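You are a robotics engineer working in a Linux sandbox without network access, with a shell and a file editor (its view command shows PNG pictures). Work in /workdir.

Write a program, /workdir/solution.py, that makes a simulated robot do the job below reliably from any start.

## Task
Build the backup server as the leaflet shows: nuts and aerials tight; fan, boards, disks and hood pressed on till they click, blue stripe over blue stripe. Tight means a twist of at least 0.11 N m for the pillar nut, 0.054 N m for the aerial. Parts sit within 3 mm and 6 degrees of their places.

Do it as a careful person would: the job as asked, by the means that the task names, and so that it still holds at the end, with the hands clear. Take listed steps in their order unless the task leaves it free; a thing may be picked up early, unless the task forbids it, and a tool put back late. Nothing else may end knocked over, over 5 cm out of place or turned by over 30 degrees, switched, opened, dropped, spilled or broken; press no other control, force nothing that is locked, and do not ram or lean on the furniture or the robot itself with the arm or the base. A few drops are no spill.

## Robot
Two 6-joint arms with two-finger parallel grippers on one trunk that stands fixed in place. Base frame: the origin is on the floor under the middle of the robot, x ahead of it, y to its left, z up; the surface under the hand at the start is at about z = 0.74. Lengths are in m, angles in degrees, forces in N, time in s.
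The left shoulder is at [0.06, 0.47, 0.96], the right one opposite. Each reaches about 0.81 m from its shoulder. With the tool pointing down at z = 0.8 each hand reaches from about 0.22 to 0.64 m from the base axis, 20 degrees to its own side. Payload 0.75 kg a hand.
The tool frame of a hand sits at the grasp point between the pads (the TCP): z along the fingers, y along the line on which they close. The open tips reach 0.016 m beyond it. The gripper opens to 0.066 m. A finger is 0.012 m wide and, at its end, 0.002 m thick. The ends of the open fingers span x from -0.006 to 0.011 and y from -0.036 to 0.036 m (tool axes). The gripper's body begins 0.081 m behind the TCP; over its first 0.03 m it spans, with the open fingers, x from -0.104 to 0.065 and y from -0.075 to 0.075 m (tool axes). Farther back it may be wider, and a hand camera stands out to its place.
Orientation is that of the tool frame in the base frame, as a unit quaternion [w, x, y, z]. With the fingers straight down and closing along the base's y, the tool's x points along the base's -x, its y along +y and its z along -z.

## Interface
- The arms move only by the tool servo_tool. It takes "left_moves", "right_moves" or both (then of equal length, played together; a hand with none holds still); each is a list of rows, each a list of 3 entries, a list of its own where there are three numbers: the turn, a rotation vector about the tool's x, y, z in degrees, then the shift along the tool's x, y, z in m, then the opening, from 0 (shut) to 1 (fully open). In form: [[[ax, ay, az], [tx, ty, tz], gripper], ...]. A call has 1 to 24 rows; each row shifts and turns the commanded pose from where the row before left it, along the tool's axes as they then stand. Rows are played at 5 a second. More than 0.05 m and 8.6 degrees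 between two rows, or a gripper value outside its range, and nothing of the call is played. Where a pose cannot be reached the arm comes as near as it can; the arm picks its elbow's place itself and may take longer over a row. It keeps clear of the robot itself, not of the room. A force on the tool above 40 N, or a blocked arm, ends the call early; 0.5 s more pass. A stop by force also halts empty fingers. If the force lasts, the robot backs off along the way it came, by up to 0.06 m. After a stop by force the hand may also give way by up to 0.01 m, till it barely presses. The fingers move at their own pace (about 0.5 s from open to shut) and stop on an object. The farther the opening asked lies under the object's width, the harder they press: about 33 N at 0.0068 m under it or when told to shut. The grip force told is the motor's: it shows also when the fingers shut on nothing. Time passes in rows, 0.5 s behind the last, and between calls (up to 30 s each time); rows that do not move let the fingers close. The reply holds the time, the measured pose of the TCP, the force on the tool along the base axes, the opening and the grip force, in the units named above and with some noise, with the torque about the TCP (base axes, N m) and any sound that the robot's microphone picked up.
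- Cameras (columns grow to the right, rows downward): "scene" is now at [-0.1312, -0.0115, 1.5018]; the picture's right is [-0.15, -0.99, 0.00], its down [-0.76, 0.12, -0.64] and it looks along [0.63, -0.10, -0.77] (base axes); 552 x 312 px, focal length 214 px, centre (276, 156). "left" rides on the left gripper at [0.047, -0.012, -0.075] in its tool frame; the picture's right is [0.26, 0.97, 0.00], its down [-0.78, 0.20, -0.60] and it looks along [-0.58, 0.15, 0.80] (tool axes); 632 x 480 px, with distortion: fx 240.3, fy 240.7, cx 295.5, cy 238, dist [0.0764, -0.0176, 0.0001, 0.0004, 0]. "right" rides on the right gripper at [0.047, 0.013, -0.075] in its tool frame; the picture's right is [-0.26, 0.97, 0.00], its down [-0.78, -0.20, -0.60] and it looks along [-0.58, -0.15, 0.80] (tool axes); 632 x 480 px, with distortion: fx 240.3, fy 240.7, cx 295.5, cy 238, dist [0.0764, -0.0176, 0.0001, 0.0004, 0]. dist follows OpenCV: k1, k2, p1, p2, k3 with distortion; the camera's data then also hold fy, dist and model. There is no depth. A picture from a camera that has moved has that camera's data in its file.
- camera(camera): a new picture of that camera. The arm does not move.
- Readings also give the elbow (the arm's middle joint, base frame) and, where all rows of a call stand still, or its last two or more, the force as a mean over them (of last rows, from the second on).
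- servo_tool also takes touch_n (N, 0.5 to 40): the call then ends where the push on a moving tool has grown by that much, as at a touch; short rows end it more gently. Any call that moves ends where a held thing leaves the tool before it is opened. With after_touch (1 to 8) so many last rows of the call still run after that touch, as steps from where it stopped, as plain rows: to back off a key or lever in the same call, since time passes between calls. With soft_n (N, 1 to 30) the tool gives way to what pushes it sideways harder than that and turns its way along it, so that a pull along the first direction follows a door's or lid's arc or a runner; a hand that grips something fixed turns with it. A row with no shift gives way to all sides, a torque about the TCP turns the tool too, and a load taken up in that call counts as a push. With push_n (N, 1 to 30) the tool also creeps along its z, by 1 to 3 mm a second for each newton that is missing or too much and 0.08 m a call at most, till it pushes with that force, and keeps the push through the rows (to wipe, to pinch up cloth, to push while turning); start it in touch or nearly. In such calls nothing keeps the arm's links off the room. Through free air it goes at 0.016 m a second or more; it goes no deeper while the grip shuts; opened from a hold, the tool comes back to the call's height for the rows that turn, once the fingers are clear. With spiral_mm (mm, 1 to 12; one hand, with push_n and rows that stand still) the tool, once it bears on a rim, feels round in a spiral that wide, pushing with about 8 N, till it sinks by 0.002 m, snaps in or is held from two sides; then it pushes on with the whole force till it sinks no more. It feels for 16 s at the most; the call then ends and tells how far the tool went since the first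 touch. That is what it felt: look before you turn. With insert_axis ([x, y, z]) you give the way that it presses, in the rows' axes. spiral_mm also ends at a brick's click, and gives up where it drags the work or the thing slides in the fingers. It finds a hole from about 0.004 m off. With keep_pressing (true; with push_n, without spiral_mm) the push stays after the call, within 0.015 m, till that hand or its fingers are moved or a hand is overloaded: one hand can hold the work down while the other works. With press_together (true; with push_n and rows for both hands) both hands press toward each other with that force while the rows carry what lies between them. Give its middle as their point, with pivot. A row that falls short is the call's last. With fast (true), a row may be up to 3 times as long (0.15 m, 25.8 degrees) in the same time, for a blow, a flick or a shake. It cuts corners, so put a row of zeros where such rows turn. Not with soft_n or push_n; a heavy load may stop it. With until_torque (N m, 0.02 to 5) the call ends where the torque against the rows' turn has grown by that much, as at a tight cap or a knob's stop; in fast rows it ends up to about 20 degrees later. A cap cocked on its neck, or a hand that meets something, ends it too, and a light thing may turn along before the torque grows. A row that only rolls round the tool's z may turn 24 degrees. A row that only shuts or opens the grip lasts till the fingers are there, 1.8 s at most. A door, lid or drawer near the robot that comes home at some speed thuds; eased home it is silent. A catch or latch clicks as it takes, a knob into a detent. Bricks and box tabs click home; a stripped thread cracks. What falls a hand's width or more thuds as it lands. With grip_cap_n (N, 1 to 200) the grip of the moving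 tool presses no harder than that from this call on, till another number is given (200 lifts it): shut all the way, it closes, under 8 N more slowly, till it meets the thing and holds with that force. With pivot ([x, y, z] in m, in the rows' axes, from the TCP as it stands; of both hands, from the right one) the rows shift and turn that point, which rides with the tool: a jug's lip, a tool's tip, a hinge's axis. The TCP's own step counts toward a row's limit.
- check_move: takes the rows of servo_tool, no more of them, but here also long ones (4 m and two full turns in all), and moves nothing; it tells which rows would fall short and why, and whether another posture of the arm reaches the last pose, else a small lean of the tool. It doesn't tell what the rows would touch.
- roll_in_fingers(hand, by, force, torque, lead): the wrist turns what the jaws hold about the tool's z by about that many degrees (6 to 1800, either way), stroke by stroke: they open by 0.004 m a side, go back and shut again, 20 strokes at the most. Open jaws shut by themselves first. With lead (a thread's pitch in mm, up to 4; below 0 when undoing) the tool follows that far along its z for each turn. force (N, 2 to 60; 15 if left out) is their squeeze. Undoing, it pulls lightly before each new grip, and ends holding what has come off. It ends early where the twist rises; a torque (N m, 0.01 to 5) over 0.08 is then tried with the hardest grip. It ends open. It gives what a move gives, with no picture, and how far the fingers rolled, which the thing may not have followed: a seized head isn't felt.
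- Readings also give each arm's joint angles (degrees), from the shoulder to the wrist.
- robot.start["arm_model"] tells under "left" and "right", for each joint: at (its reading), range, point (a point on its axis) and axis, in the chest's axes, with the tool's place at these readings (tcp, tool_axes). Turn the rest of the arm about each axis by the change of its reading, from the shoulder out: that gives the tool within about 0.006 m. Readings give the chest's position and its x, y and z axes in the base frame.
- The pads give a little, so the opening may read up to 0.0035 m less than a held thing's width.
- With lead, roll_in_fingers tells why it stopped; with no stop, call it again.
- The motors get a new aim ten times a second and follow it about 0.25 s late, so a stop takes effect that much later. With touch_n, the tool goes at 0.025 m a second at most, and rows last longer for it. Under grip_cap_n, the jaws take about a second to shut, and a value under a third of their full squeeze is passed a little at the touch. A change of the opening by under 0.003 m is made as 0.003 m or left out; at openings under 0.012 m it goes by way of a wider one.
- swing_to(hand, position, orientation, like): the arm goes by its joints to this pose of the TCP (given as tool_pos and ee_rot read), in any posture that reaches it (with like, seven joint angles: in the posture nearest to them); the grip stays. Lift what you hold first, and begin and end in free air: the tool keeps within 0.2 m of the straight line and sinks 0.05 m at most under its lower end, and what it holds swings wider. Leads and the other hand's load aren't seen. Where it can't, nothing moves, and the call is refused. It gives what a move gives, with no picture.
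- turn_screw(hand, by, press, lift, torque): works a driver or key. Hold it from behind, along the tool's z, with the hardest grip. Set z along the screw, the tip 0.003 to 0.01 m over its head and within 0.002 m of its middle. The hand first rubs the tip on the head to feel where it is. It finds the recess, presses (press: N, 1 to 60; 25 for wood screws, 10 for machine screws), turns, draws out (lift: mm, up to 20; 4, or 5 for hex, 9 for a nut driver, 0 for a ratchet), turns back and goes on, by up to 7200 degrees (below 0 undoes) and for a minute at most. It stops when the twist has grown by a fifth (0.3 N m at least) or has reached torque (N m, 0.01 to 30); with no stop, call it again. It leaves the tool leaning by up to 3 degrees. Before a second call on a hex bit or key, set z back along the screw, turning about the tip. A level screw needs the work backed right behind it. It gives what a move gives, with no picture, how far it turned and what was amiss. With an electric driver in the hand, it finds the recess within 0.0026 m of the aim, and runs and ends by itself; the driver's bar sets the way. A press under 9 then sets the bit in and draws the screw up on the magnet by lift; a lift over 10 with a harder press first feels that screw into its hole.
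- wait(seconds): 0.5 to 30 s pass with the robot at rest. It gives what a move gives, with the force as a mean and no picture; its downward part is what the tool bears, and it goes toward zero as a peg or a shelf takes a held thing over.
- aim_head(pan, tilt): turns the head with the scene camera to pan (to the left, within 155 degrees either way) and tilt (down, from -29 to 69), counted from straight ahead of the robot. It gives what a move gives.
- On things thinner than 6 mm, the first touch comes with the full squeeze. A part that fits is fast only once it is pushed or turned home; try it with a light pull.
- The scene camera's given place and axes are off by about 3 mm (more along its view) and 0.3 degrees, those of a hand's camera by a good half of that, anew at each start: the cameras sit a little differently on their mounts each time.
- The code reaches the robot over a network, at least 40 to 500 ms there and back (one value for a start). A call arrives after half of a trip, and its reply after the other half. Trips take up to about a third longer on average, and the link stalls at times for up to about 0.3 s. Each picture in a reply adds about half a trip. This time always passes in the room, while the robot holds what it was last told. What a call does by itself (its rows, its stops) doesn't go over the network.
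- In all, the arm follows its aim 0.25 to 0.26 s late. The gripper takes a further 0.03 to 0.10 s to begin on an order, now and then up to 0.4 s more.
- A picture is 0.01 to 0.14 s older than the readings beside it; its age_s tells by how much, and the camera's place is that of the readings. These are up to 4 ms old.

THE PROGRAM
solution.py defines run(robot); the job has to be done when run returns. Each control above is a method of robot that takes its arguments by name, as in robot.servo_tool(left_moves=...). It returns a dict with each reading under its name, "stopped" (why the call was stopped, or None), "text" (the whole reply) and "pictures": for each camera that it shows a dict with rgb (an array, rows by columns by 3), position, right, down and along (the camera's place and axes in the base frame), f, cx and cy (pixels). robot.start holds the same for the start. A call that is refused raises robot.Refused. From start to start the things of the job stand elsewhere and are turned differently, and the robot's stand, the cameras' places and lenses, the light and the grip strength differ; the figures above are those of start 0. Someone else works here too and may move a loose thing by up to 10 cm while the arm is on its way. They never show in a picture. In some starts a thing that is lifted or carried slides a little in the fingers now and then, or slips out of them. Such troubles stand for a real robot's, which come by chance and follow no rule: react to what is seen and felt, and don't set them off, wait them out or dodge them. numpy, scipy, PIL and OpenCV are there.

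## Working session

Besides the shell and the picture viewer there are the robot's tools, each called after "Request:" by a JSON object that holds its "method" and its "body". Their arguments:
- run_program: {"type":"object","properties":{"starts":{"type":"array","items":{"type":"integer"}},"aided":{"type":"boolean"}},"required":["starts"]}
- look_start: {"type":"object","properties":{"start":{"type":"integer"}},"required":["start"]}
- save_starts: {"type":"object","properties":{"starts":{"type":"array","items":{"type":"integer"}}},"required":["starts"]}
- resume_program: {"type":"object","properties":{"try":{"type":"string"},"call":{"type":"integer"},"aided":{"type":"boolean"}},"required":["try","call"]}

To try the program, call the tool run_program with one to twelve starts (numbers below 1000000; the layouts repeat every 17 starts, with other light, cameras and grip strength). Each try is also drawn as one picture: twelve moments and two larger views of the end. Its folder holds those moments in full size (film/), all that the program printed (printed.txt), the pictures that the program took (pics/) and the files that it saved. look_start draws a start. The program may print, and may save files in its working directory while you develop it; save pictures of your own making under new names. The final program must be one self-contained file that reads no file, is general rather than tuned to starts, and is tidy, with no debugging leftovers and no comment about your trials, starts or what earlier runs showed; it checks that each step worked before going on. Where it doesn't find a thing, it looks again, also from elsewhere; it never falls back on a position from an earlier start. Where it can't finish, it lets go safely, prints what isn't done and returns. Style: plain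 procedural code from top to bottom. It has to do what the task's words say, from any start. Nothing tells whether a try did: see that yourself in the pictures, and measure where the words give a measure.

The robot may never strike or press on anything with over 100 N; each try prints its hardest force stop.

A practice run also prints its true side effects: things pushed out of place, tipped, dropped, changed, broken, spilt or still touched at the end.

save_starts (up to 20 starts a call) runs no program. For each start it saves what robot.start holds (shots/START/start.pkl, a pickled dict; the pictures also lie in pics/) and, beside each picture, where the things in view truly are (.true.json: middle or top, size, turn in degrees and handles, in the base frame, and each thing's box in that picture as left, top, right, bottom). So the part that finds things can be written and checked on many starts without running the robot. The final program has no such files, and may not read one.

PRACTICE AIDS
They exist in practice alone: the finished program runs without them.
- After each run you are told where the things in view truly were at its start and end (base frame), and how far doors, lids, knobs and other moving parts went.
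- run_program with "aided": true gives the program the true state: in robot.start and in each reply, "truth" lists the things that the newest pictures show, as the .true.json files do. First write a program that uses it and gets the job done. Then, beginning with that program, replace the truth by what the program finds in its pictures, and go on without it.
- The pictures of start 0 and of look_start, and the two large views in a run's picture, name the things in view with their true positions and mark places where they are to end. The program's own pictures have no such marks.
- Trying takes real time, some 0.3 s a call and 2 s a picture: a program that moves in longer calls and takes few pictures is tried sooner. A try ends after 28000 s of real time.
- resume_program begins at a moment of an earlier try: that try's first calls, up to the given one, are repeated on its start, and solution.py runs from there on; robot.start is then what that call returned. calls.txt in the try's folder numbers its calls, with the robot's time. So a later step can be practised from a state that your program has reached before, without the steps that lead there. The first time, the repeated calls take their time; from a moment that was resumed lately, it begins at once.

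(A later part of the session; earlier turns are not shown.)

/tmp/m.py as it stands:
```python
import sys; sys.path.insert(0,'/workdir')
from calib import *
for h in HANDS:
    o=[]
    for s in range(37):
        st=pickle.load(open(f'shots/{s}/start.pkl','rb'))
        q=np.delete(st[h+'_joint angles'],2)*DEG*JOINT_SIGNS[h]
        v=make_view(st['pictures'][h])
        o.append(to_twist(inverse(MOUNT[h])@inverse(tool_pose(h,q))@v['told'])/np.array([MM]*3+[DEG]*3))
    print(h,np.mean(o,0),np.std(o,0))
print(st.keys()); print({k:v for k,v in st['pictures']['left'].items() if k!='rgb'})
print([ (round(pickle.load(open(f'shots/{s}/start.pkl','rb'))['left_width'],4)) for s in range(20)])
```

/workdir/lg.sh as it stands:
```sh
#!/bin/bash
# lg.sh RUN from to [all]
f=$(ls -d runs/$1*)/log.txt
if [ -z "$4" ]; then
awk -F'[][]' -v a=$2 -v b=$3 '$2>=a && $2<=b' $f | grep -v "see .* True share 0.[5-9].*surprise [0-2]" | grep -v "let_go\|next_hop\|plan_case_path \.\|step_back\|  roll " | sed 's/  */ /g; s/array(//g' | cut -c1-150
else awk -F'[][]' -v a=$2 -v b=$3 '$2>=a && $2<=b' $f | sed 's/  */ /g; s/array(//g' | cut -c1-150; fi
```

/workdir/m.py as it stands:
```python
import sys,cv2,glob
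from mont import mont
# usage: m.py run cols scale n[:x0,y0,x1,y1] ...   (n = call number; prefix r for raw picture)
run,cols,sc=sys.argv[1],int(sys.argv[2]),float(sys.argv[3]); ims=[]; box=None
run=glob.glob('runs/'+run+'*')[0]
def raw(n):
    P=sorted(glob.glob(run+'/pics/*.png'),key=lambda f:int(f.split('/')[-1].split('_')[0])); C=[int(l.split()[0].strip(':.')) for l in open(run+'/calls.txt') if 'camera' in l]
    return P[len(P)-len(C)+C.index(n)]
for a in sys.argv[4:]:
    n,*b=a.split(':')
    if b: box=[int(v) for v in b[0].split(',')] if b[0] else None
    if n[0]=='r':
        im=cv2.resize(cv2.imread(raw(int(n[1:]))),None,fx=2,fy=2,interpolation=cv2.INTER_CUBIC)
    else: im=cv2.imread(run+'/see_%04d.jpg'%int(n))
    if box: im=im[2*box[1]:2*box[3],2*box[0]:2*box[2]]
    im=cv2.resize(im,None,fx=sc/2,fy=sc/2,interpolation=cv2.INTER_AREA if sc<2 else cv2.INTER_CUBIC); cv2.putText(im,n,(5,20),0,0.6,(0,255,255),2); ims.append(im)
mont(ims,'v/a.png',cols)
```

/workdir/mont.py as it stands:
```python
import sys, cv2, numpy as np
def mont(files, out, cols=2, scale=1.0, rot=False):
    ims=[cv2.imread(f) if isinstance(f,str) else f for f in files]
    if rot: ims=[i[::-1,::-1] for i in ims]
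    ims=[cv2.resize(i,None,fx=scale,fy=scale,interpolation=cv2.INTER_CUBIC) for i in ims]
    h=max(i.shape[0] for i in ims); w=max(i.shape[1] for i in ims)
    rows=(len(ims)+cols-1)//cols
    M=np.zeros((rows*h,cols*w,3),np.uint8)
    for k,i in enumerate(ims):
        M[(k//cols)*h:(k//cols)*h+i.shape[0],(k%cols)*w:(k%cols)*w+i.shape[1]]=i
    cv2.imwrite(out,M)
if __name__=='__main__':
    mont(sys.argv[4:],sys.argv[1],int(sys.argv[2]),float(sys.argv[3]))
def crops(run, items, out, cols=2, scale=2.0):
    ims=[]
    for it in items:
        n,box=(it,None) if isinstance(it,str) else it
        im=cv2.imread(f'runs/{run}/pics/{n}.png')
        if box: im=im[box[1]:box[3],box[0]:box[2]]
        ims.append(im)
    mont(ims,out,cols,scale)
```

View /workdir/v/a.png

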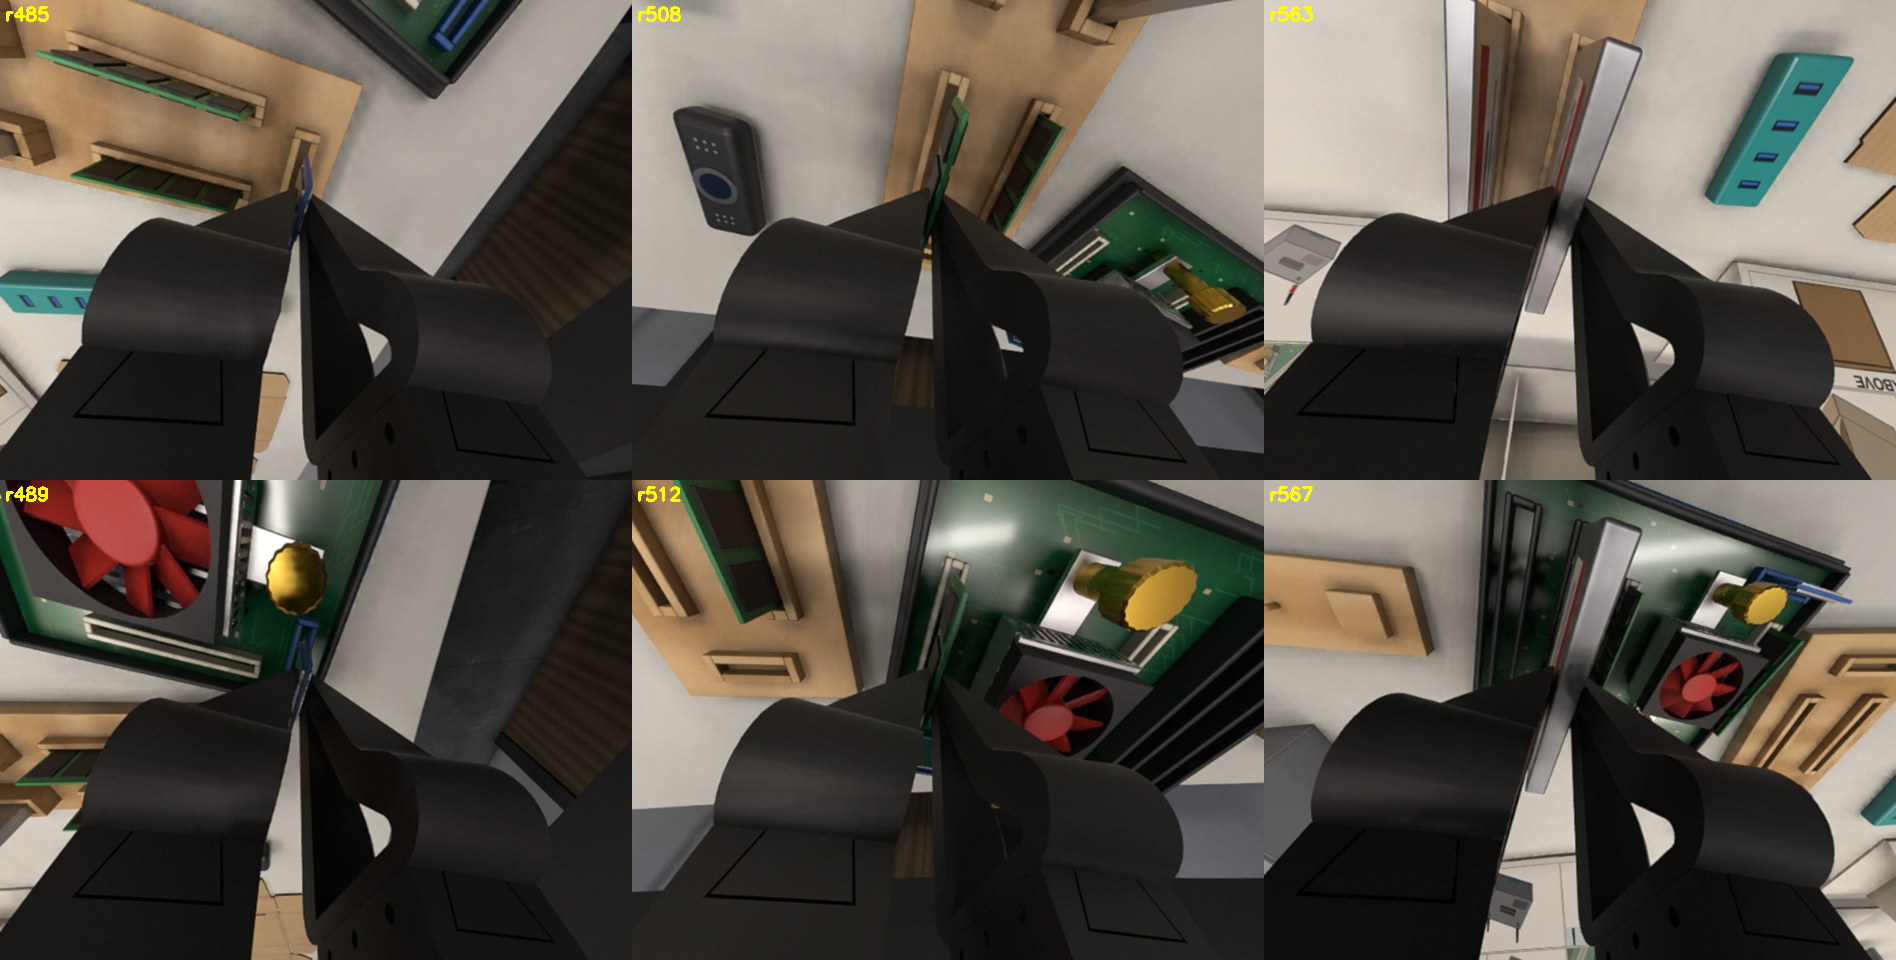

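```bash
cd /workdir && ls runs | tr '\n' ' '; echo; grep -l "left the tool" runs/*/log.txt runs/*/printed.txt runs/*/calls.txt 2>/dev/null; for f in runs/04[2-5]*/log.txt; do echo == $f $(grep -c "pick done" $f) picks; grep -h -A1 "left the tool" $f | grep lose; done; head -5 runs/045_start1/calls.txt; ls runs/045_start1
```

```text
002_start1 003_start0 004_start0 005_start0 006_start10 006_start6 008_start0 008_start6 009_start0 009_start23 010_start0 011_start1 011_start24 012_start0 013_start0 014_start40 015_start8 016_start0 016_start1 016_start2 016_start3 016_start4 016_start5 016_start6 016_start7 016_start8 017_start10 017_start11 017_start12 017_start13 017_start14 017_start15 017_start16 017_start23 017_start9 018_start8 019_start8 020_start10 021_start11 021_start3 021_start7 022_start11 023_start11 024_start11 025_start11 026_start11 027_start11 028_start11 029_start11 030_start11 031_start11 032_start11 033_start11 034_start11 035_start11 036_start11 037_start11 038_start11 039_start11 040_start11 041_start11 042_start0 042_start1 042_start2 042_start3 043_start1 043_start2 043_start3 043_start5 044_start1 045_start1 045_start2 045_start3 045_start5 
runs/021_start7/log.txt
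runs/032_start11/log.txt
runs/035_start11/log.txt
runs/042_start0/log.txt
runs/042_start2/log.txt
runs/042_start3/log.txt
runs/043_start2/log.txt
runs/043_start5/log.txt
runs/045_start1/log.txt
runs/045_start5/log.txt
== runs/042_start0/log.txt 34 picks
== runs/042_start1/log.txt 44 picks
== runs/042_start2/log.txt 29 picks
[112] lose case
== runs/042_start3/log.txt 10 picks
[248] lose heat sink
== runs/043_start1/log.txt 8 picks
== runs/043_start2/log.txt 6 picks
[179] lose case
== runs/043_start3/log.txt 3 picks
== runs/043_start5/log.txt 8 picks
[81] lose case
== runs/045_start1/log.txt 7 picks
[197] lose heat sink
== runs/045_start2/log.txt 6 picks
== runs/045_start3/log.txt 6 picks
== runs/045_start5/log.txt 6 picks
[79] lose case
1 0.8 s swing_to
2 1.7 s swing_to
3 5.8 s servo_tool
4 7.7 s servo_tool
5 7.9 s camera
calls.txt
ck_done_heat_sink.pkl
ck_done_processor.pkl
ck_setback1.pkl
ck_setback2.pkl
ck_survey.pkl
film
film.png
log.txt
moves.pkl
pics
printed.txt
see_0023.jpg
see_0044.jpg
see_0046.jpg
see_0051.jpg
see_0055.jpg
see_0061.jpg
see_0066.jpg
see_0068.jpg
see_0074.jpg
see_0077.jpg
see_0083.jpg
see_0089.jpg
see_0091.jpg
see_0097.jpg
see_0099.jpg
see_0101.jpg
see_0103.jpg
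see_0105.jpg
see_0107.jpg
see_0112.jpg
see_0118.jpg
see_0120.jpg
see_0125.jpg
see_0127.jpg
see_0129.jpg
see_0131.jpg
see_0133.jpg
see_0135.jpg
see_0137.jpg
see_0139.jpg
see_0141.jpg
see_0143.jpg
see_0145.jpg
see_0150.jpg
see_0155.jpg
see_0157.jpg
see_0166.jpg
see_0169.jpg
see_0171.jpg
see_0183.jpg
see_0189.jpg
see_0191.jpg
see_0195.jpg
see_0219.jpg
see_0221.jpg
see_0226.jpg
see_0228.jpg
see_0230.jpg
see_0241.jpg
solution.py
```

```bash
cd /workdir && for f in runs/0{21_start7,32_start11,35_start11,42_start0,42_start2,42_start3,43_start2,43_start5}/log.txt; do echo == $f; grep -h -B3 -A2 "left the tool" $f | sed 's/  */ /g; s/array(//g' | cut -c1-170; done; grep -h "pick done" runs/04[2-5]*/log.txt | wc -l;  for f in runs/04[2-5]*/log.txt; do grep -h "^\[[0-9]*\] pick [lr]" $f | awk '{print $4}' ; done | sort | uniq -c
```

```text
== runs/021_start7/log.txt
[66] see case True share 0.59 n 693 surprise 0.6 [-0.1 -0.3 -0.2 -0.5 0.7 -1. ]
[67] glide F [ 7.6 8. -6.1] T [ 0.05 0.14 -0.2 ] w 9.2 sq 33 short [-5.6 4.3 -0. -0.1 0.3 0.6] inhand [ 1.8 -0.1 0.6 0.1 0.4 1.2]
[68] see case True share 0.59 n 699 surprise 0.2 [ 0. -0.1 -0.3 -0.4 0.1 -0. ]
[69] <servo_tool> stopped in row 11 (right hand): the held thing left the tool; the commanded pose is now the measured one ['stopped in row 11 (right hand): the held thin
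[69] glide F [-0.7 -1. 1.5] T [ 0.03 -0.1 0.06] w 0.0 sq 26 short [-5.4 1.4 -4.6 -0.3 0.1 2.1] inhand [ 1.9 -0.1 0.8 0.1 0.7 1.2]
[70] see case False share 0.13 n 672 surprise 2.8 [ 0.6 -0.3 -1.6 -5.1 -3.2 -3.1]
== runs/032_start11/log.txt
[339] <servo_tool> stopped in row 15 (left hand): the torque grew by the amount asked; the commanded pose is now the measured one []
[340] 10 0.04 turned 30.2 stopped in row 15 (left hand): the torque grew by the amount asked; the commanded pose is now the measured one F [-0.6 1.2 -0.2] T [-0.03 -0.02 
[346] 10 0.07 turned 39.3 None F [ 0.6 -1.7 -0.1] T [0.05 0.09 0.11] w 15.2 sq 10 [([0.368, 0.087, 0.783], 93.0, 0)]
[350] <servo_tool> stopped in row 1 (left hand): the held thing left the tool; the commanded pose is now the measured one ['stopped in row 1 (left hand): the held thing l
[352] 10 0.1 turned 39.5 None F [ 0.3 -0.2 -0.1] T [-0.01 0.06 0.08] w 0.4 sq 0 [([0.368, 0.087, 0.783], 93.0, 0)]
[358] 10 0.14 turned 39.7 None F [ 3.2 -2.8 -1.9] T [ 0. -0.02 0.05] w 0.0 sq 26 [([0.368, 0.087, 0.783], 93.0, 0)]
== runs/035_start11/log.txt
[339] 0 F [ 2. -2.5 0.3] T [ 0.04 -0.01 0.22] w 14.4 sq 33 [([0.369, 0.086, 0.783], 74.0, 0)] [([0.331, 0.046, 0.757], 173.0)]
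[344] 1 F [ 3. -1.5 -0.1] T [ 0.08 -0.1 0.18] w 14.4 sq 33 [([0.369, 0.087, 0.783], 72.0, 0)] [([0.331, 0.047, 0.757], 173.0)]
[349] 2 F [ 1.5 -1.4 0.9] T [0. 0.06 0.17] w 14.4 sq 33 [([0.37, 0.087, 0.783], 70.0, 0)] [([0.331, 0.047, 0.757], 173.0)]
[353] <servo_tool> stopped in row 10 (left hand): the held thing left the tool; the commanded pose is now the measured one ['stopped in row 10 (left hand): the held thing
[354] 3 F [ 0.5 -0.1 0.5] T [ 0. 0.07 -0.08] w 0.0 sq 23 [] [([0.336, 0.041, 0.757], 168.0)]
[359] 4 F [2.1 0.8 1.6] T [-0.02 0. 0.08] w 0.0 sq 24 [([0.389, 0.08, 0.783], 65.0, 0)] [([0.347, 0.044, 0.757], 168.0)]
== runs/042_start0/log.txt
[708] roll 52 twist 0.24 w 14.6
[709] roll 55 twist 0.21 w 14.6
[710] roll 58 twist 0.26 w 14.6
[711] <servo_tool> stopped in row 4 (left hand): the held thing left the tool; the commanded pose is now the measured one ['stopped in row 4 (left hand): the held thing l
[712] roll 143 twist -0.01 w 0.0
[712] take_again left nut 2
== runs/042_start2/log.txt
[108] sliding [507. 80. 740. -1.] [-2.3 -0.4 1.8 -1.5 -0.6 0.5] F [ 8.5 -7. 0. ] T [-0.09 0. -0.15] w 9.2 sq 31
[110] see case True share 0.72 n 765 surprise 0.9 [-0.2 -2.9 -0.3 -0.1 0.2 -2.2]
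[110] sliding [494. 87. 740. 4.] [-2.4 -0.7 1.8 -2.5 -0.4 2.4] F [ 8. -3.9 0.6] T [ 0.01 -0.05 -0.35] w 9.5 sq 30
[111] <servo_tool> stopped in row 8 (left hand): the held thing left the tool; the commanded pose is now the measured one ['stopped in row 8 (left hand): the held thing l
[112] lose case
[112] PRINT Setback with the processor: the case is not where it was
== runs/042_start3/log.txt
[246] see heat sink False share 0.18 n 476 surprise 2.9 [-0. -1.9 -1.5 -1.4 -0.2 0.2]
[246] see heat sink True share 0.71 n 571 surprise 3.5 [ -0.3 -0.1 -12.2 0. 0.8 0.2]
[246] line_up left [-33 0 22 0 0] 0.013999999999999999
[247] <servo_tool> stopped in row 4 (left hand): the held thing left the tool; the commanded pose is now the measured one ['stopped in row 4 (left hand): the held thing l
[248] lose heat sink
[248] PRINT Setback with the heat sink: the heat sink is not where it was
== runs/043_start2/log.txt
[177] lose case
[177] PRINT Setback with the processor: the case is not where it was
[177] step_back
[178] <servo_tool> stopped in row 5 (left hand): the held thing left the tool; the commanded pose is now the measured one ['stopped in row 5 (left hand): the held thing l
[179] lose case
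[179] PRINT Setback with the processor: the case is not where it was
== runs/043_start5/log.txt
[77] pick done 12s ('F [ 5.3 3.7 -0.9] T [ 0.12 0.01 -0.03] w 9.3 sq 33', [ 3. , 0. , 0.9, 0. , 0.2, -0. ]))
[79] see case True share 0.52 n 626 surprise 2.3 [-1.7 -2.4 -6.4 -0.7 4.5 -1.3]
[79] carrying [572.4 -19.2 742.8 -59.3 -1.9 -0. ] [ 3.3 -0.8 0.9 -2.6 0.8 3.8] load 4.5 F [ 5.9 12.9 -9.1] T [ 0.15 0.27 -0.19] w 9.3 sq 33 true [0.57, -0.018, 0.759] yaw
[80] <servo_tool> stopped in row 4 (right hand): the held thing left the tool; the commanded pose is now the measured one ['stopped in row 4 (right hand): the held thing 
[81] lose case
[81] PRINT Setback with the processor: the case is not where it was
167
      3 aerial
     84 case
      6 disk
     16 fan
     24 heat
      7 hood
      6 memory
     22 nut
     13 processor
      3 wireless
```

```bash
cd /workdir && for r in 042_start0 042_start1 042_start2; do echo == $r; grep -h "  roll \|BUILT nut\|\] take_again" runs/$r/log.txt | awk '/take_again/{printf "\n"} /roll/{printf "%s:%s(%s) ", $3,$5,$7} /BUILT/{printf "BUILT\n"}' | sed 's/(14.8)//g'; done; grep -l aerial runs/0[34]*/log.txt
```

```text
== 042_start0
155:0.08(14.6) 
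-155:-0.09(24.5) -54:0.09(14.4) 46:0.08(14.3) 143:0.08(14.3) 
-155:-0.09(24.3) -54:0.03(14.6) 46:0.12(14.6) 143:0.07(14.6) 
-155:-0.09(24.5) -54:0.04(14.6) 46:0.08(14.6) 143:0.07(14.6) 
-155:-0.01(24.5) -54:0.07(14.4) 46:0.10(14.4) 143:0.11(14.4) 
-155:-0.06(24.5) -54:0.12(14.6) 46:0.08(14.6) 143:0.09(14.6) 
-155:-0.04(24.5) -54:0.07(14.4) 46:0.11(14.4) 143:0.07(14.4) 
-155:-0.03(24.3) -54:0.15(14.4) -51:0.18(14.6) -48:0.16(14.6) -45:0.19(14.6) -42:0.30(14.6) 46:0.23(14.6) 50:0.21(14.6) 52:0.19(14.3) 55:0.23(14.4) 58:0.21(14.6) BUILT
155:0.06(14.6) 
-155:-0.06(24.7) -54:0.07(14.3) 46:0.10(14.6) 143:0.05(14.6) 
-155:-0.05(24.5) -54:0.08(14.6) 46:0.07(14.6) 143:0.09(14.6) 
-155:-0.03(24.5) -54:0.09(14.4) 46:0.05(14.4) 143:0.09(14.4) 
-155:-0.10(24.5) -54:0.10(14.6) 46:0.07(14.6) 143:0.10(14.6) 
-155:-0.04(24.5) -54:0.02(14.3) 46:0.05(14.3) 143:0.06(14.3) 
-155:-0.07(24.3) -54:0.04(14.6) 46:0.04(14.6) 143:0.08(14.6) 
-155:-0.09(24.5) -54:0.26(14.6) -51:0.14(14.4) -48:0.17(14.4) -45:0.18(14.4) -42:0.15(14.6) 46:0.15(14.4) 50:0.16(14.6) 52:0.24(14.6) 55:0.21(14.6) 58:0.26(14.6) 143:-0.01(0.0) 
-155:-0.12(24.1) 155:0.25(14.6) 
-155:-0.06(24.5) -54:0.21(14.4) -51:0.21(14.6) -48:0.26(14.6) -45:0.27(14.6) -42:0.28(14.6) 46:0.21(14.6) 50:0.25(14.6) 52:0.25(14.4) 55:0.16(14.4) 58:0.22(14.6) BUILT
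155:0.04(8.4) 
-155:-0.02(19.4) 155:0.03(8.7) 
-155:-0.03(18.8) -54:0.04(8.4) 46:0.08(8.4) 143:0.06(8.4) 
-155:-0.03(19.4) -54:0.07(8.4) 46:0.04(8.4) 143:0.05(8.4) 
-155:-0.08(19.4) -54:0.06(9.5) 46:0.20(9.7) 50:0.16(9.5) 52:0.15(9.5) 55:0.15(9.9) 58:0.16(9.7) 143:0.11(7.0) 146:0.11(6.7) 149:0.08(6.5) 152:-0.00(2.5) 155:0.12(1.7) 
-155:-0.06(19.8) -54:0.15(8.4) -51:0.14(8.4) -48:0.20(8.4) -45:0.16(8.4) -42:0.17(8.2) == 042_start1
155:0.09(14.4) 
-155:-0.03(24.5) -54:0.06(14.4) 46:0.05(14.4) 143:0.10(14.4) 
-155:-0.09(24.5) -54:0.06 46:0.05 143:0.07 
-155:-0.06(24.8) -54:0.05(14.4) 46:0.04(14.4) 143:0.09(14.4) 
-155:-0.00(24.5) -54:0.06 46:0.09 143:0.09 
-155:-0.01(24.8) -54:0.03(14.4) 46:0.08(14.4) 143:0.04(14.4) 
-155:-0.07(24.5) -54:0.04 46:0.09 143:0.05 
-155:-0.04(24.8) -54:0.05(14.4) 46:0.22(14.4) 50:0.15(14.4) 52:0.21 55:0.21 58:0.19 143:0.12(14.4) 
-155:0.01(24.8) -54:0.21(14.4) -51:0.15 -48:0.15 -45:0.19 -42:0.21(14.4) BUILT
155:0.07 
-155:-0.01(24.8) -54:0.07 46:0.06 143:0.04 
-155:-0.01(24.5) -54:0.05 46:0.06 143:0.10 
-155:-0.04(24.5) -54:0.04 46:0.04 143:0.06 
-155:-0.01(24.5) -54:0.07 46:0.04 143:0.04 
-155:0.02(24.5) -54:0.08(14.4) 46:0.05(14.4) 143:0.13(14.4) 146:0.09(14.4) 149:0.06(14.4) 152:0.08(14.4) 155:0.08(14.4) 
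-155:-0.04(24.5) -54:0.04(14.4) 46:0.05(14.4) 143:0.05(14.4) 
-155:-0.03(24.5) -54:0.18 -51:0.10(14.4) -48:0.17 -45:0.22 -42:0.15 46:0.22 50:0.23 52:0.22(14.4) 55:0.18(14.4) 58:0.17(14.4) BUILT
== 042_start2
155:0.02(14.6) 
-155:-0.05(24.8) -54:0.08(14.3) 46:0.06(14.3) 143:0.06(14.6) 
-155:-0.07(24.8) -54:0.02(14.6) 46:0.10(14.6) 143:0.07(14.6) 
-155:-0.04(24.8) -54:0.05(14.6) 46:0.03(14.6) 143:0.06(14.6) 
-155:-0.03(24.5) -54:0.01(14.6) 46:0.08(14.6) 143:0.05(14.6) 
-155:-0.02(24.8) -54:0.07(14.6) 46:0.06(14.6) 143:0.08(14.6) 
-155:-0.07(24.5) -54:0.04(14.6) 46:0.05(14.6) 143:0.04(14.6) 
-155:-0.01(24.8) -54:0.13(14.3) -51:0.16(14.3) -48:0.18(14.6) -45:0.15(14.6) -42:0.21(14.6) 46:0.19(14.6) 50:0.19(14.3) 52:0.20(14.6) 55:0.17(14.6) 58:0.21(14.6) BUILT
155:0.09(14.6) 
-155:-0.06(24.5) -54:0.06(14.6) 46:0.05(14.6) 143:0.09(14.6) 
-155:-0.01(24.8) -54:0.06(14.6) 46:0.06(14.6) 143:0.07(14.6) 
-155:-0.01(24.8) -54:0.08(14.6) 46:0.11(14.6) 143:0.05(14.6) 
-155:-0.00(24.8) -54:0.01(14.6) 46:0.07(14.6) 143:0.06(14.6) 
-155:-0.04(24.8) -54:0.01(14.6) 46:0.05(14.6) 143:0.07(14.6) 
-155:-0.02(24.5) -54:0.01(14.6) 46:0.09(14.6) 143:0.07(14.6) 
-155:-0.03(24.8) -54:0.20(14.6) -51:0.21(14.3) -48:0.19(14.6) -45:0.12(14.6) -42:0.19(14.6) 46:0.14(14.3) 50:0.19(14.6) 52:0.20(14.6) 55:0.21(14.6) 58:0.19(14.6) BUILT
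runs/037_start11/log.txt
runs/040_start11/log.txt
runs/041_start11/log.txt
runs/042_start0/log.txt
runs/042_start1/log.txt
runs/042_start2/log.txt
runs/042_start3/log.txt
```

```bash
cd /workdir && for f in runs/04[2-5]*/log.txt; do echo == $f; awk '/pick (left|right) processor/{p=1} /BUILT processor/{p=0} p && (/line_up done/||/push to/||/pick done/||/PRINT/)' $f | sed 's/  */ /g; s/array(//g; s/F \[.*\] w/w/' | cut -c1-110 | head -8; done
```

```text
== runs/042_start0/log.txt
[176] pick done 31s ('w 36.3 sq 33', [ 0.7, -0. , -0.7, 0. , 0.1, -0. ]))
[184] line_up done 18s [ 0.3 0.4 -1.2 0.9 -2.4 -1. ]
[185] push to 0.0 2N -> [-1.7 -1.4 6. ] [-0.3 0. -0.1] w 36.3 sq 33
[187] push to 0.0 2N -> [-1.5 -1. 5.8] [-0.4 0.5 0.1] w 36.3 sq 33
[190] push to 0.0 2N -> [-1.1 -0.7 6.1] [-0.5 0.3 -0.2] w 36.3 sq 33
[192] push to 0.0 2N -> [-0.7 -0.6 6.1] [-0.8 0.7 -0.1] w 36.3 sq 34
[194] push to 0.0 2N -> [-0.2 0.3 6.2] [-0.4 0.4 -0.1] w 36.3 sq 32
[196] push to 0.0 2N -> [ 0.8 -0.9 6.2] [-0.3 0.4 -0. ] w 36.3 sq 33
== runs/042_start1/log.txt
[167] pick done 21s ('w 36.4 sq 31', [ 1.2, 0. , -0.2, 0. , -0.1, 0. ]))
[177] line_up done 21s [ 1. 0.2 -0.8 0.5 -1.1 0.1]
[178] push to 0.0 2N -> [ 0.2 -0.5 1.1] [ 0. -0.1 -0.3] w 36.4 sq 31
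[179] push to 0.0 5N -> [ 0.1 -0.2 0.9] [ 0.3 0.4 -0.8] w 36.4 sq 31
== runs/042_start2/log.txt
[162] pick done 13s ('w 36.4 sq 30', [ 0.3, 0. , -1.7, 0. , -0.1, 0. ]))
[171] line_up done 25s [ 1.9 0.2 1.2 0. -5.3 -0. ]
[172] push to 0.0 2N -> [-0.5 0.1 -1.1] [-0.2 0.1 0.1] w 36.4 sq 30
[173] push to 0.0 5N -> [-1. 0. -1.1] [-0.1 0.2 0.1] w 36.4 sq 30
== runs/042_start3/log.txt
[217] pick done 17s ('w 36.3 sq 33', [ 0.3, 0. , -0.1, -0. , 0. , 0. ]))
[226] line_up done 21s [-0.5 0.2 0.7 0.6 0.9 -0.3]
[227] push to 0.0 2N -> [ 0.2 -0.7 -0.2] [ 0.1 -0.1 -0.2] w 36.3 sq 33
[228] push to 0.0 5N -> [ 0.6 -0. 0.2] [0.3 0.3 0.2] w 36.3 sq 33
== runs/043_start1/log.txt
[221] pick done 12s ('w 36.4 sq 31', [-0.1, 0. , 0.5, -0. , 0. , -0. ]))
[232] line_up done 13s [-0. -0.1 -0.6 -0.2 -1.4 -0.2]
[233] push to 0.0 0N -> [-0.8 0.5 1.9] [-0. 0. 0.1] w 36.4 sq 31
[235] push to 0.0 0N -> [ 0.4 -0.2 0.7] [-0. 0.1 0. ] w 36.4 sq 31
[236] push to 0.0 5N -> [-0.1 -0.9 0.5] [-0.3 -0.2 0.1] w 36.4 sq 31
== runs/043_start2/log.txt
== runs/043_start3/log.txt
== runs/043_start5/log.txt
[144] pick done 9s ('w 36.3 sq 33', [ 1.2, 0. , -0.9, -0. , -0. , -0. ]))
[154] line_up done 15s [ 1.6 0.1 -2.2 0.4 -1. -0.1]
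[155] push to 0.0 0N -> [0.2 0.6 1.9] [ 0.1 -0.1 0.2] w 36.3 sq 33
[157] push to 0.0 0N -> [0.4 1. 2. ] [ 0.4 -0.2 0.1] w 36.3 sq 33
[160] push to 0.0 0N -> [-1.1 1.1 1.8] [ 0.3 -0. -0.1] w 36.3 sq 32
[162] push to 0.0 0N -> [0.9 0.7 1.7] [ 0.3 -0. -0.2] w 36.3 sq 33
[164] push to 0.0 0N -> [-0.4 -0.7 1.8] [ 0.3 -0.3 -0.1] w 36.3 sq 33
[166] push to 0.0 0N -> [ 0.5 -0.1 1.9] [ 0.3 -0. -0. ] w 36.3 sq 33
== runs/045_start1/log.txt
[164] pick done 13s ('w 36.4 sq 32', [-1.5, 0. , -0.5, 0. , -0.1, -0. ]))
[175] line_up done 12s [-0.8 -0.2 -0.6 -0.3 -1.3 0.2]
[176] push to 0.0 0N -> [ 1.5 -1. 3.2] [ 0. -0.4 -0.2] w 36.4 sq 31
[178] push to 0.0 0N -> [-0.2 0.3 1.7] [ 0.1 -0.2 -0.2] w 36.4 sq 31
[179] push to 0.0 5N -> [ 1. -0.8 0.4] [-0. 0.1 0.1] w 36.4 sq 32
== runs/045_start2/log.txt
[124] pick done 9s ('w 36.4 sq 29', [-1.2, -0. , -0.3, -0. , -0.4, 0. ]))
[133] line_up done 12s [-0.6 0.1 0.5 0. -1.4 0.2]
[134] push to 0.0 0N -> [-0.1 -0.6 0.7] [-0.2 -0.1 -0.1] w 36.4 sq 30
[135] push to 0.0 5N -> [-0.1 -0.6 -0.8] [0. 0.1 0.1] w 36.4 sq 30
== runs/045_start3/log.txt
[138] pick done 9s ('w 36.3 sq 33', [-0.4, -0. , 0.1, 0. , -0.1, 0. ]))
[149] line_up done 12s [-0.6 0.3 -1.4 0.6 -1.4 0. ]
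[150] push to 0.0 0N -> [1. 0.4 1.5] [ 0.1 -0.1 -0. ] w 36.3 sq 33
[151] push to 0.0 5N -> [0.4 0.1 1.3] [-0.2 0.2 -0. ] w 36.3 sq 34
== runs/045_start5/log.txt
[209] pick done 9s ('w 36.3 sq 32', [ 0.2, -0. , -0.7, -0. , -0. , -0. ]))
[218] line_up done 15s [ 1.1 0.1 -1.2 0.1 -1. -0.2]
[219] push to 0.0 0N -> [ 0.1 -1. 0.9] [ 0.1 0.1 -0.1] w 36.3 sq 33
[220] push to 0.0 5N -> [1. 0.1 0.9] [ 0.3 -0.2 -0. ] w 36.3 sq 33
```

```bash
cd /workdir && ./lg.sh 042_start0 160 290 | cut -c1-150 | grep -v "see case" | head -70
```

```text
[163] slide_case done 72s ([12.7, 1.1, 0.1, -0. , -0. , 0. ]), 'true [0.338, 0.024, 0.757] yaw 173.0 tilt 0 est-true [-6. 1. 0.]')
[163] pick right processor [310 -96 761 -90 0] lean -8 w 38
[168] see peg holder True share 0.75 n 333 surprise 3.3 [-3.5 -2.8 -1.7 0. -0. -0.3]
[170] see processor True share 0.59 n 186 surprise 3.2 [-0.1 -0.1 0.6 -0.9 -0.2 0.1]
[176] pick done 31s ('F [2.2 2.6 0.1] T [ 0.06 -0.02 0.02] w 36.3 sq 33', [ 0.7, -0. , -0.7, 0. , 0.1, -0. ]))
[178] see processor True share 0.41 n 135 surprise 3.8 [ 0. -1.8 -0. -2.8 0.8 1.2]
[178] line_up right [-33 0 17 0 0] 0.006
[181] see processor False share 0.32 n 116 surprise 0.5 [ 0. 0. 0.1 0.1 0.2 -0.1]
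[181] see processor False share 0.33 n 114 surprise 0.7 [-0. 1. 1.5 1.7 0.2 0. ]
[183] see processor True share 0.40 n 157 surprise 1.9 [ 0.1 0.6 0.6 0.3 0.4 -0.1]
[184] line_up done 18s [ 0.3 0.4 -1.2 0.9 -2.4 -1. ]
[185] push to 0.0 2N -> [-1.7 -1.4 6. ] [-0.3 0. -0.1] F [ -8.5 -11.2 16.2] T [-0.15 -0.22 -0.07] w 36.3 sq 33
[187] push to 0.0 2N -> [-1.5 -1. 5.8] [-0.4 0.5 0.1] F [ 1.4 0.4 17.4] T [-0.33 -0.21 -0.1 ] w 36.3 sq 33
[189] see processor True share 0.46 n 124 surprise 1.0 [-0. -0.1 -0. 0.1 0.2 -0.2]
[190] push to 0.0 2N -> [-1.1 -0.7 6.1] [-0.5 0.3 -0.2] F [-0.7 0.1 8.5] T [-0.14 -0.21 -0.13] w 36.3 sq 33
[192] push to 0.0 2N -> [-0.7 -0.6 6.1] [-0.8 0.7 -0.1] F [6.1 6.9 2.5] T [-0.07 0. -0.02] w 36.3 sq 34
[194] push to 0.0 2N -> [-0.2 0.3 6.2] [-0.4 0.4 -0.1] F [ 0.4 0.9 -0.3] T [ 0.07 -0.07 0.06] w 36.3 sq 32
[196] push to 0.0 2N -> [ 0.8 -0.9 6.2] [-0.3 0.4 -0. ] F [1.5 0. 1.3] T [-0.01 -0.04 0.02] w 36.3 sq 33
[201] see processor True share 0.43 n 48 surprise 1.7 [-0.2 -1.2 4.1 4.5 0.1 0. ]
[203] WATCH processor [ 0.7 -1.1 6.2 0.1 0.1 0.1] -> [ 1.1 -4. 10.3 4.7 0. 0.2]
[204] push to 0.0 2N -> [ 0.9 -3.6 10.6] [-1.2 0.4 0.1] F [2. 4.5 4.2] T [ 0.04 -0.13 0.03] w 36.3 sq 33
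[206] push to 0.0 2N -> [ 0.1 -4. 10.4] [-1. 0.3 -0. ] F [-3.3 -2.2 20.1] T [-0.32 -0.31 -0.05] w 36.3 sq 33
[208] push to 0.0 2N -> [ 0.6 -1.4 10.3] [-1.6 0.9 -0. ] F [4. 9.2 3.2] T [ 0. -0.05 0.03] w 36.3 sq 33
[210] push to 0.0 2N -> [-0.4 -1.5 10.4] [-1.5 0.8 0.4] F [4.6 7.5 3.8] T [-0.07 -0.05 0.06] w 36.3 sq 33
[215] see processor True share 0.43 n 52 surprise 0.4 [ 0.3 -0.4 0.8 0.3 0.1 0. ]
[217] WATCH processor [-1.3 -3.4 10.5 -0.5 0.3 0. ] -> [-1. -5.7 11.2 -0.4 0.4 0.1]
[218] push to 0.0 2N -> [-0.4 -3. 11.3] [-1.9 0.8 0.1] F [3.7 8.3 3.8] T [-0.05 -0.08 0.01] w 36.3 sq 33
[220] push to 0.0 2N -> [-1.3 3. 10.7] [-1.3 0.6 -0.1] F [1.4 2.9 4.3] T [ 0.08 0.08 -0.04] w 36.3 sq 33
[221] PRINT Setback with the processor: the processor does not go in
[222] plan_case_path done 5s 
[222] line_up right [-33 0 17 0 0] 0.006
[224] see processor True share 0.38 n 118 surprise 3.6 [-0.2 2.7 -2.4 -1.5 0.3 -0. ]
[226] see processor True share 0.44 n 123 surprise 1.6 [-0. -0.2 -0.6 -0.3 0.1 -0. ]
[230] line_up done 19s [ 0.4 0.5 -3.3 1.8 0.9 -0.9]
[231] push to 0.0 2N -> [-1.2 -2.2 8.3] [-0.7 0.1 -0.1] F [-2.9 -2.7 20.6] T [-0.32 -0.18 -0.15] w 36.3 sq 33
[233] push to 0.0 2N -> [-1.1 -2. 8.1] [-0.5 0.6 0.2] F [-4. -6.9 18.5] T [-0.12 -0.32 -0.08] w 36.3 sq 32
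[235] see processor True share 0.47 n 123 surprise 1.3 [-0. -0.3 -0.5 -0.4 0.1 -0.1]
[236] push to 0.0 2N -> [-1.3 0.7 8.2] [0. 0. 0.2] F [ -8.8 -12.2 18.8] T [-0.14 -0.33 -0.18] w 36.3 sq 33
[238] push to 0.0 2N -> [-1.4 0.7 8.1] [-0.5 0.3 -0.1] F [ 0.3 -2.9 20.4] T [-0.33 -0.22 -0.06] w 36.3 sq 33
[240] push to 0.0 2N -> [-1.4 0.6 8.1] [-0.4 0.4 -0. ] F [-3.3 -6.1 20.5] T [-0.28 -0.27 -0.1 ] w 36.3 sq 33
[242] push to 0.0 2N -> [-1.4 0.6 8. ] [-0.3 0.4 -0.2] F [-3.3 -6.5 19.4] T [-0.26 -0.29 -0.08] w 36.3 sq 33
[247] see processor False share 0.41 n 53 surprise 1.3 [-0.3 -2.8 2.4 1.7 0. 0.1]
[249] WATCH processor [-1.2 0.5 8.2 0. 0.2 -0.1] -> [-1.1 -1.5 8. 0.1 0.2 -0.1]
[250] push to 0.0 2N -> [1.3 0.3 8.3] [-0.4 0.4 0. ] F [-2. -3.4 1.8] T [ 0.01 -0.1 -0.03] w 36.3 sq 34
[252] push to 0.0 2N -> [ 0.4 -1.6 8. ] [-0.3 0.2 0. ] F [-3.4 -5.7 19.2] T [-0.32 -0.26 -0.12] w 36.3 sq 33
[254] push to 0.0 2N -> [ 0.9 -1.1 8.2] [-1. 0.9 0.1] F [5.2 6.8 4.5] T [-0.04 -0.06 0.07] w 36.3 sq 33
[256] push to 0.0 2N -> [ 0.5 -1.7 8.1] [-1.1 0.4 0.1] F [-2.6 -1.1 9.5] T [ 0. -0.22 -0.07] w 36.3 sq 33
[261] see processor True share 0.43 n 52 surprise 1.1 [-0.3 -1.7 2.5 1.4 0. 0.1]
[263] WATCH processor [ 0.4 -1.8 8.1 -0.5 0. 0.2] -> [ 0.2 -4.8 10.7 1.3 -0.1 0.2]
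[264] push to 0.0 2N -> [ 0.5 -3.7 10.5] [-1.5 0.7 0.4] F [3.8 7.6 4.7] T [-0.07 -0.11 -0.02] w 36.3 sq 33
[266] push to 0.0 2N -> [ 1.3 0. 10.9] [-1.3 0.7 0.3] F [0.9 4.8 3.2] T [ 0.04 -0.11 -0.01] w 36.3 sq 33
[267] PRINT Setback with the processor: the processor does not go in
[268] plan_case_path done 5s 
[268] put right [ 380 -102 740 0 0]
[271] see processor True share 0.37 n 132 surprise 5.7 [-0.3 4.3 1. 1.9 0.3 -0. ]
[281] see processor True share 0.73 n 161 surprise 4.0 [-0.9 -1.4 -3.3 -0.2 0.2 0.7]
[281] put done 44s F [ 0.2 2.2 -3.1] T [ 0. -0.05 0.01] w 48.3 sq 0
[281] slide_case .
[281] pick left case [336 22 740 173 0] lean 0 w 16
```

```bash
cd /workdir && python3 m.py 042_start0 3 2.0 170:170,60,470,280 178 183 r183 r189 201:200,120,500,340
```

```text
(no output)
```

View /workdir/v/a.png

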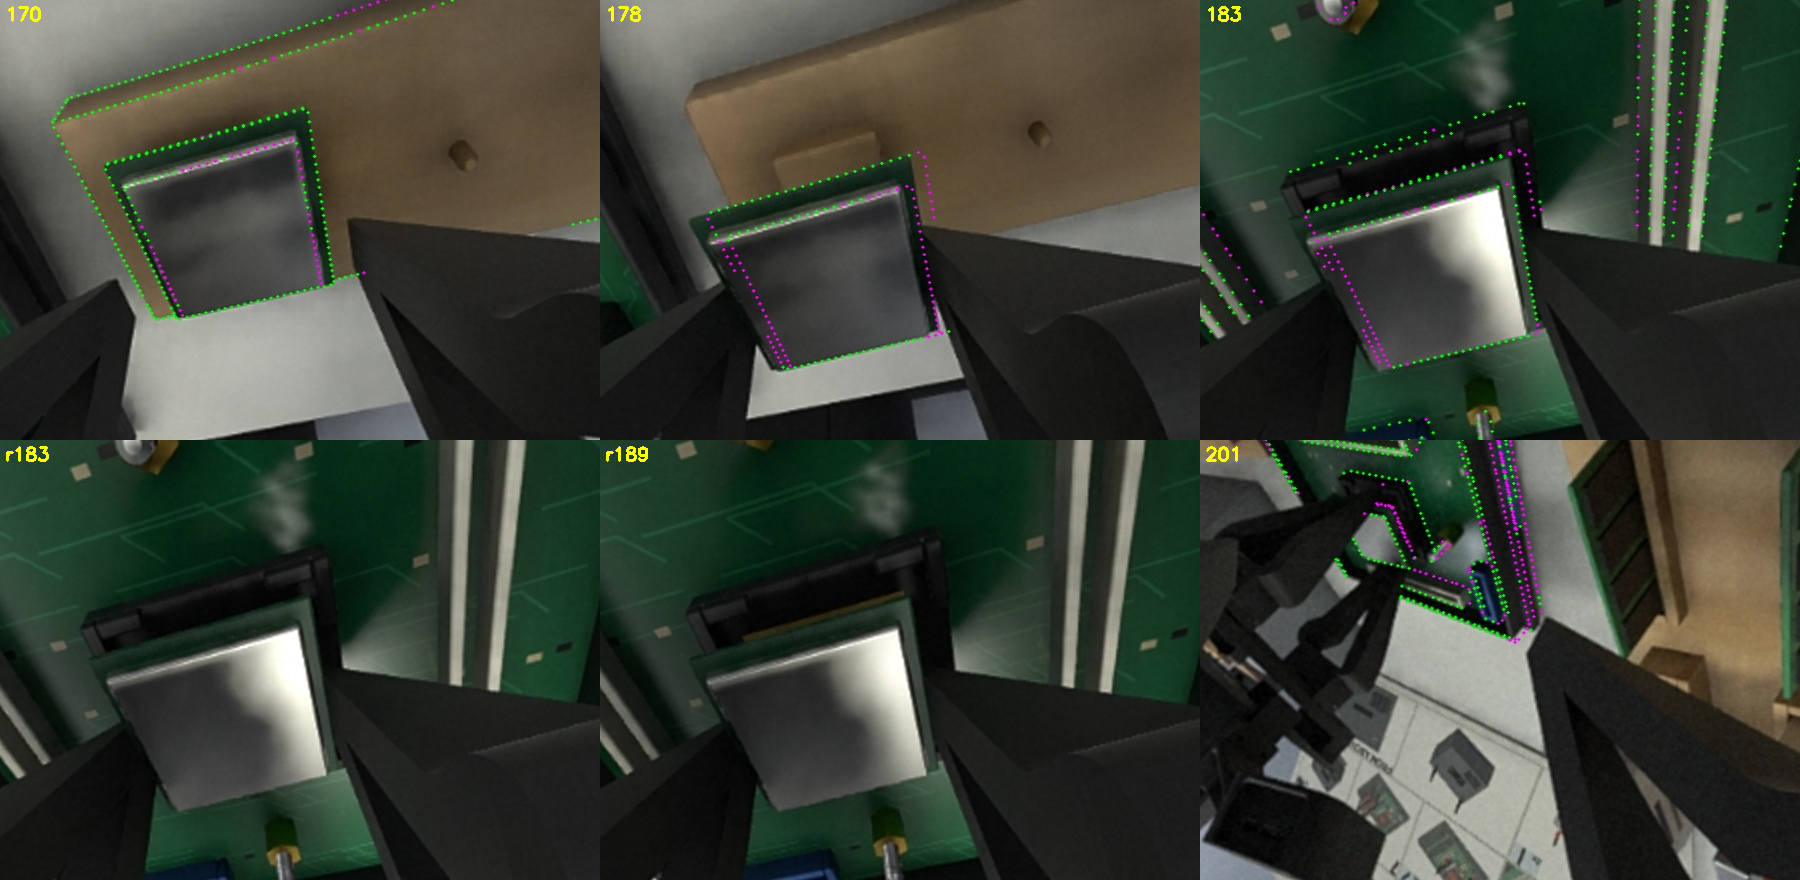

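```bash
cd /workdir && awk '/pick (left|right) aerial/{p=1} p' runs/042_start0/log.txt | grep -v "see \|  roll" | sed 's/  */ /g; s/array(//g' | cut -c1-170 | head -40; awk '/aerial/{p=1} p' runs/041_start11/log.txt | grep -v "see " | sed 's/  */ /g; s/array(//g' | cut -c1-190 | head -30
```

```text
[1051] pick right aerial 1 [ 309 -232 754 -90 0] lean 0 w 9
[1062] pick done 25s ('F [ 3.1 3.4 -0.4] T [0. 0.03 0.01] w 8.4 sq 33', [-0.1, -0. , -0.1, -0. , -0.3, -0. ]))
[1064] line_up right [ -75 52 89 -150 0] 0.0098
[1073] line_up done 22s [ 2.3 -0.2 -1.3 0.6 -1.1 -0. ]
[1074] push to 3.8 2N -> [-3.1 -6.1 5.5] [ 0.9 -1.4 -0.1] F [6.8 9.3 1.9] T [ 0. -0.11 0.02] w 8.2 sq 33
[1076] push to 3.8 2N -> [-1.5 -3.7 4.9] [ 0.8 -1.2 -0. ] F [ 5. 7.1 -0.1] T [ 0.01 -0.03 0.06] w 8.2 sq 33
[1078] take_again right aerial 1
[1086] lose aerial 1
[1086] PRINT Setback with the aerial 1: the aerial 1 is not where it was
[1086] step_back
[1086] find aerial 1
[1120] find done 59s ([ 313., -276., 754.]), 'true [0.312, -0.279, 0.796] yaw -90.0 tilt 0 est-true [1. 3. 0.]')
[1120] next_hop aerial 1 . .
[1120] next_hop done 0s 
[1120] pick right aerial 1 [ 313 -276 754 0 0] lean 0 w 9
[1131] pick done 15s ('F [0.3 1.4 5.8] T [ 0. 0.03 -0.03] w 8.6 sq 33', [ 0.5, 0. , -4.1, 0. , 0.1, -0. ]))
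[1133] line_up right [-75 52 89 30 0] 0.0098
[1141] line_up done 22s [ 0.9 0.1 -4.5 1.4 -0.9 -0. ]
[1142] <servo_tool> None ['heard: pop']
[1142] push to 3.8 2N -> [-4.5 -0.5 3.9] [ 0. 0.5 -0.2] F [-0.2 -1.7 23.4] T [-0.04 0.23 0.05] w 8.7 sq 32
[1144] take_again right aerial 1
[1151] take_again done 11s ('F [ 0.1 0.9 -0.8] T [-0.02 -0.05 0.05] w 8.4 sq 33', [-1.3, -2.4, 81.1]), 'true [0.399, -0.031, 0.884] yaw 157.0 tilt 0 est-true [-5. 3. -2.]
[1154] take_again right aerial 1
[1161] take_again done 12s ('F [4.9 4.6 0.3] T [ 0.02 -0.04 0.02] w 8.2 sq 34', [-3.6, -1.7, 78.7]), 'true [0.399, -0.031, 0.884] yaw -140.0 tilt 0 est-true [-5. 3. -2.]'
[1164] take_again right aerial 1
[1171] take_again done 10s ('F [-2.4 -3.4 1. ] T [-0.01 0.02 -0.01] w 9.5 sq 33', [ 2.6, -3.1, 56.8]), 'true [0.399, -0.031, 0.883] yaw -79.0 tilt 0 est-true [-6. 3. -0.]
[1180] <servo_tool> None ['heard: thud']
[1182] take_again right aerial 1
[1189] take_again done 12s ('F [ 6.4 7.5 -0.4] T [-0.19 0.12 0.02] w 8.6 sq 33', [-1.2, -1.4, 76.3]), 'true [0.399, -0.031, 0.883] yaw 109.0 tilt 0 est-true [-5. 3. -0.]'
[1197] BUILT aerial 1 True calls 146 real 299 true [0.399, -0.031, 0.883] yaw 109.0 tilt 0 est-true [-5. 3. -2.]
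[1197] CHECKPOINT done aerial 1 call 1197
[1197] next_hop aerial 2 . .
[1197] next_hop done 0s 
[1197] pick right aerial 2 [ 311 -277 754 -90 0] lean 0 w 9
[1209] lose aerial 2
[1209] PRINT Setback with the aerial 2: the aerial 2 is not where it was
[1209] step_back
[1210] find aerial 2
[1244] find done 54s ([343., -58., 768.]), 'true [0.354, -0.057, 0.746] yaw -106.0 tilt 93 est-true [-51. 4. 8.]')
[1244] plan_case_path . -0.8
[124] [('aerial 1', [inf, 0.])), ('aerial 2', [inf, inf]))]
[124] next_hop aerial 1 . .
[124] next_hop done 0s 
[124] pick right aerial 1 [ 309 -216 754 -87 0] lean 0 w 9
[134] pick done 21s ('F [2.7 2.3 0.4] T [ 0.08 -0.04 -0.07] w 7.8 sq 33', [-0.3, -0. , 0.3, 0. , -0.2, 0. ]))
[136] line_up right [-75 52 89 15 0] 0.0098
[143] line_up done 19s [-0.5 0.1 0.5 0.5 -0.7 0. ]
[144] push to 3.8 2N -> [0.5 1.6 4. ] [ 0.3 -0.1 0.1] F [-2.5 -2.8 3.8] T [ 0.13 -0.12 -0.02] w 7.8 sq 33
[145] roll 155 twist 0.03 w 7.8
[146] take_again right aerial 1
[147] roll -155 twist -0.04 w 20.0
[151] take_again done 9s ('F [-1.8 -3.2 1.9] T [ 0.18 -0.09 0.07] w 8.1 sq 33', [ 1.4, -0.5, 75.7]), None)
[152] roll -54 twist 0.12 w 8.1
[153] roll -51 twist 0.08 w 8.1
[154] roll -48 twist 0.03 w 8.1
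[155] roll -45 twist 0.09 w 8.1
[156] roll -42 twist 0.06 w 8.1
[157] roll 46 twist 0.04 w 8.1
[158] roll 143 twist 0.05 w 8.1
[158] take_again right aerial 1
[159] roll -155 twist -0.03 w 18.9
[162] take_again done 6s ('F [ 2.6 1.6 -0.2] T [ 0.03 0.03 -0.05] w 7.8 sq 33', [ 0. , 0.7, 76.6]), None)
[163] roll -54 twist 0.08 w 7.8
[164] roll 46 twist 0.09 w 7.8
[165] roll 143 twist 0.07 w 7.8
[165] take_again right aerial 1
[166] roll -155 twist -0.05 w 18.9
[171] take_again done 11s ('F [2.6 2.4 0.8] T [ 0.04 -0.03 0.05] w 8.1 sq 33', [ 1.1, 0.4, 76.5]), None)
[172] roll -54 twist 0.06 w 8.1
[173] roll 46 twist 0.13 w 8.1
```

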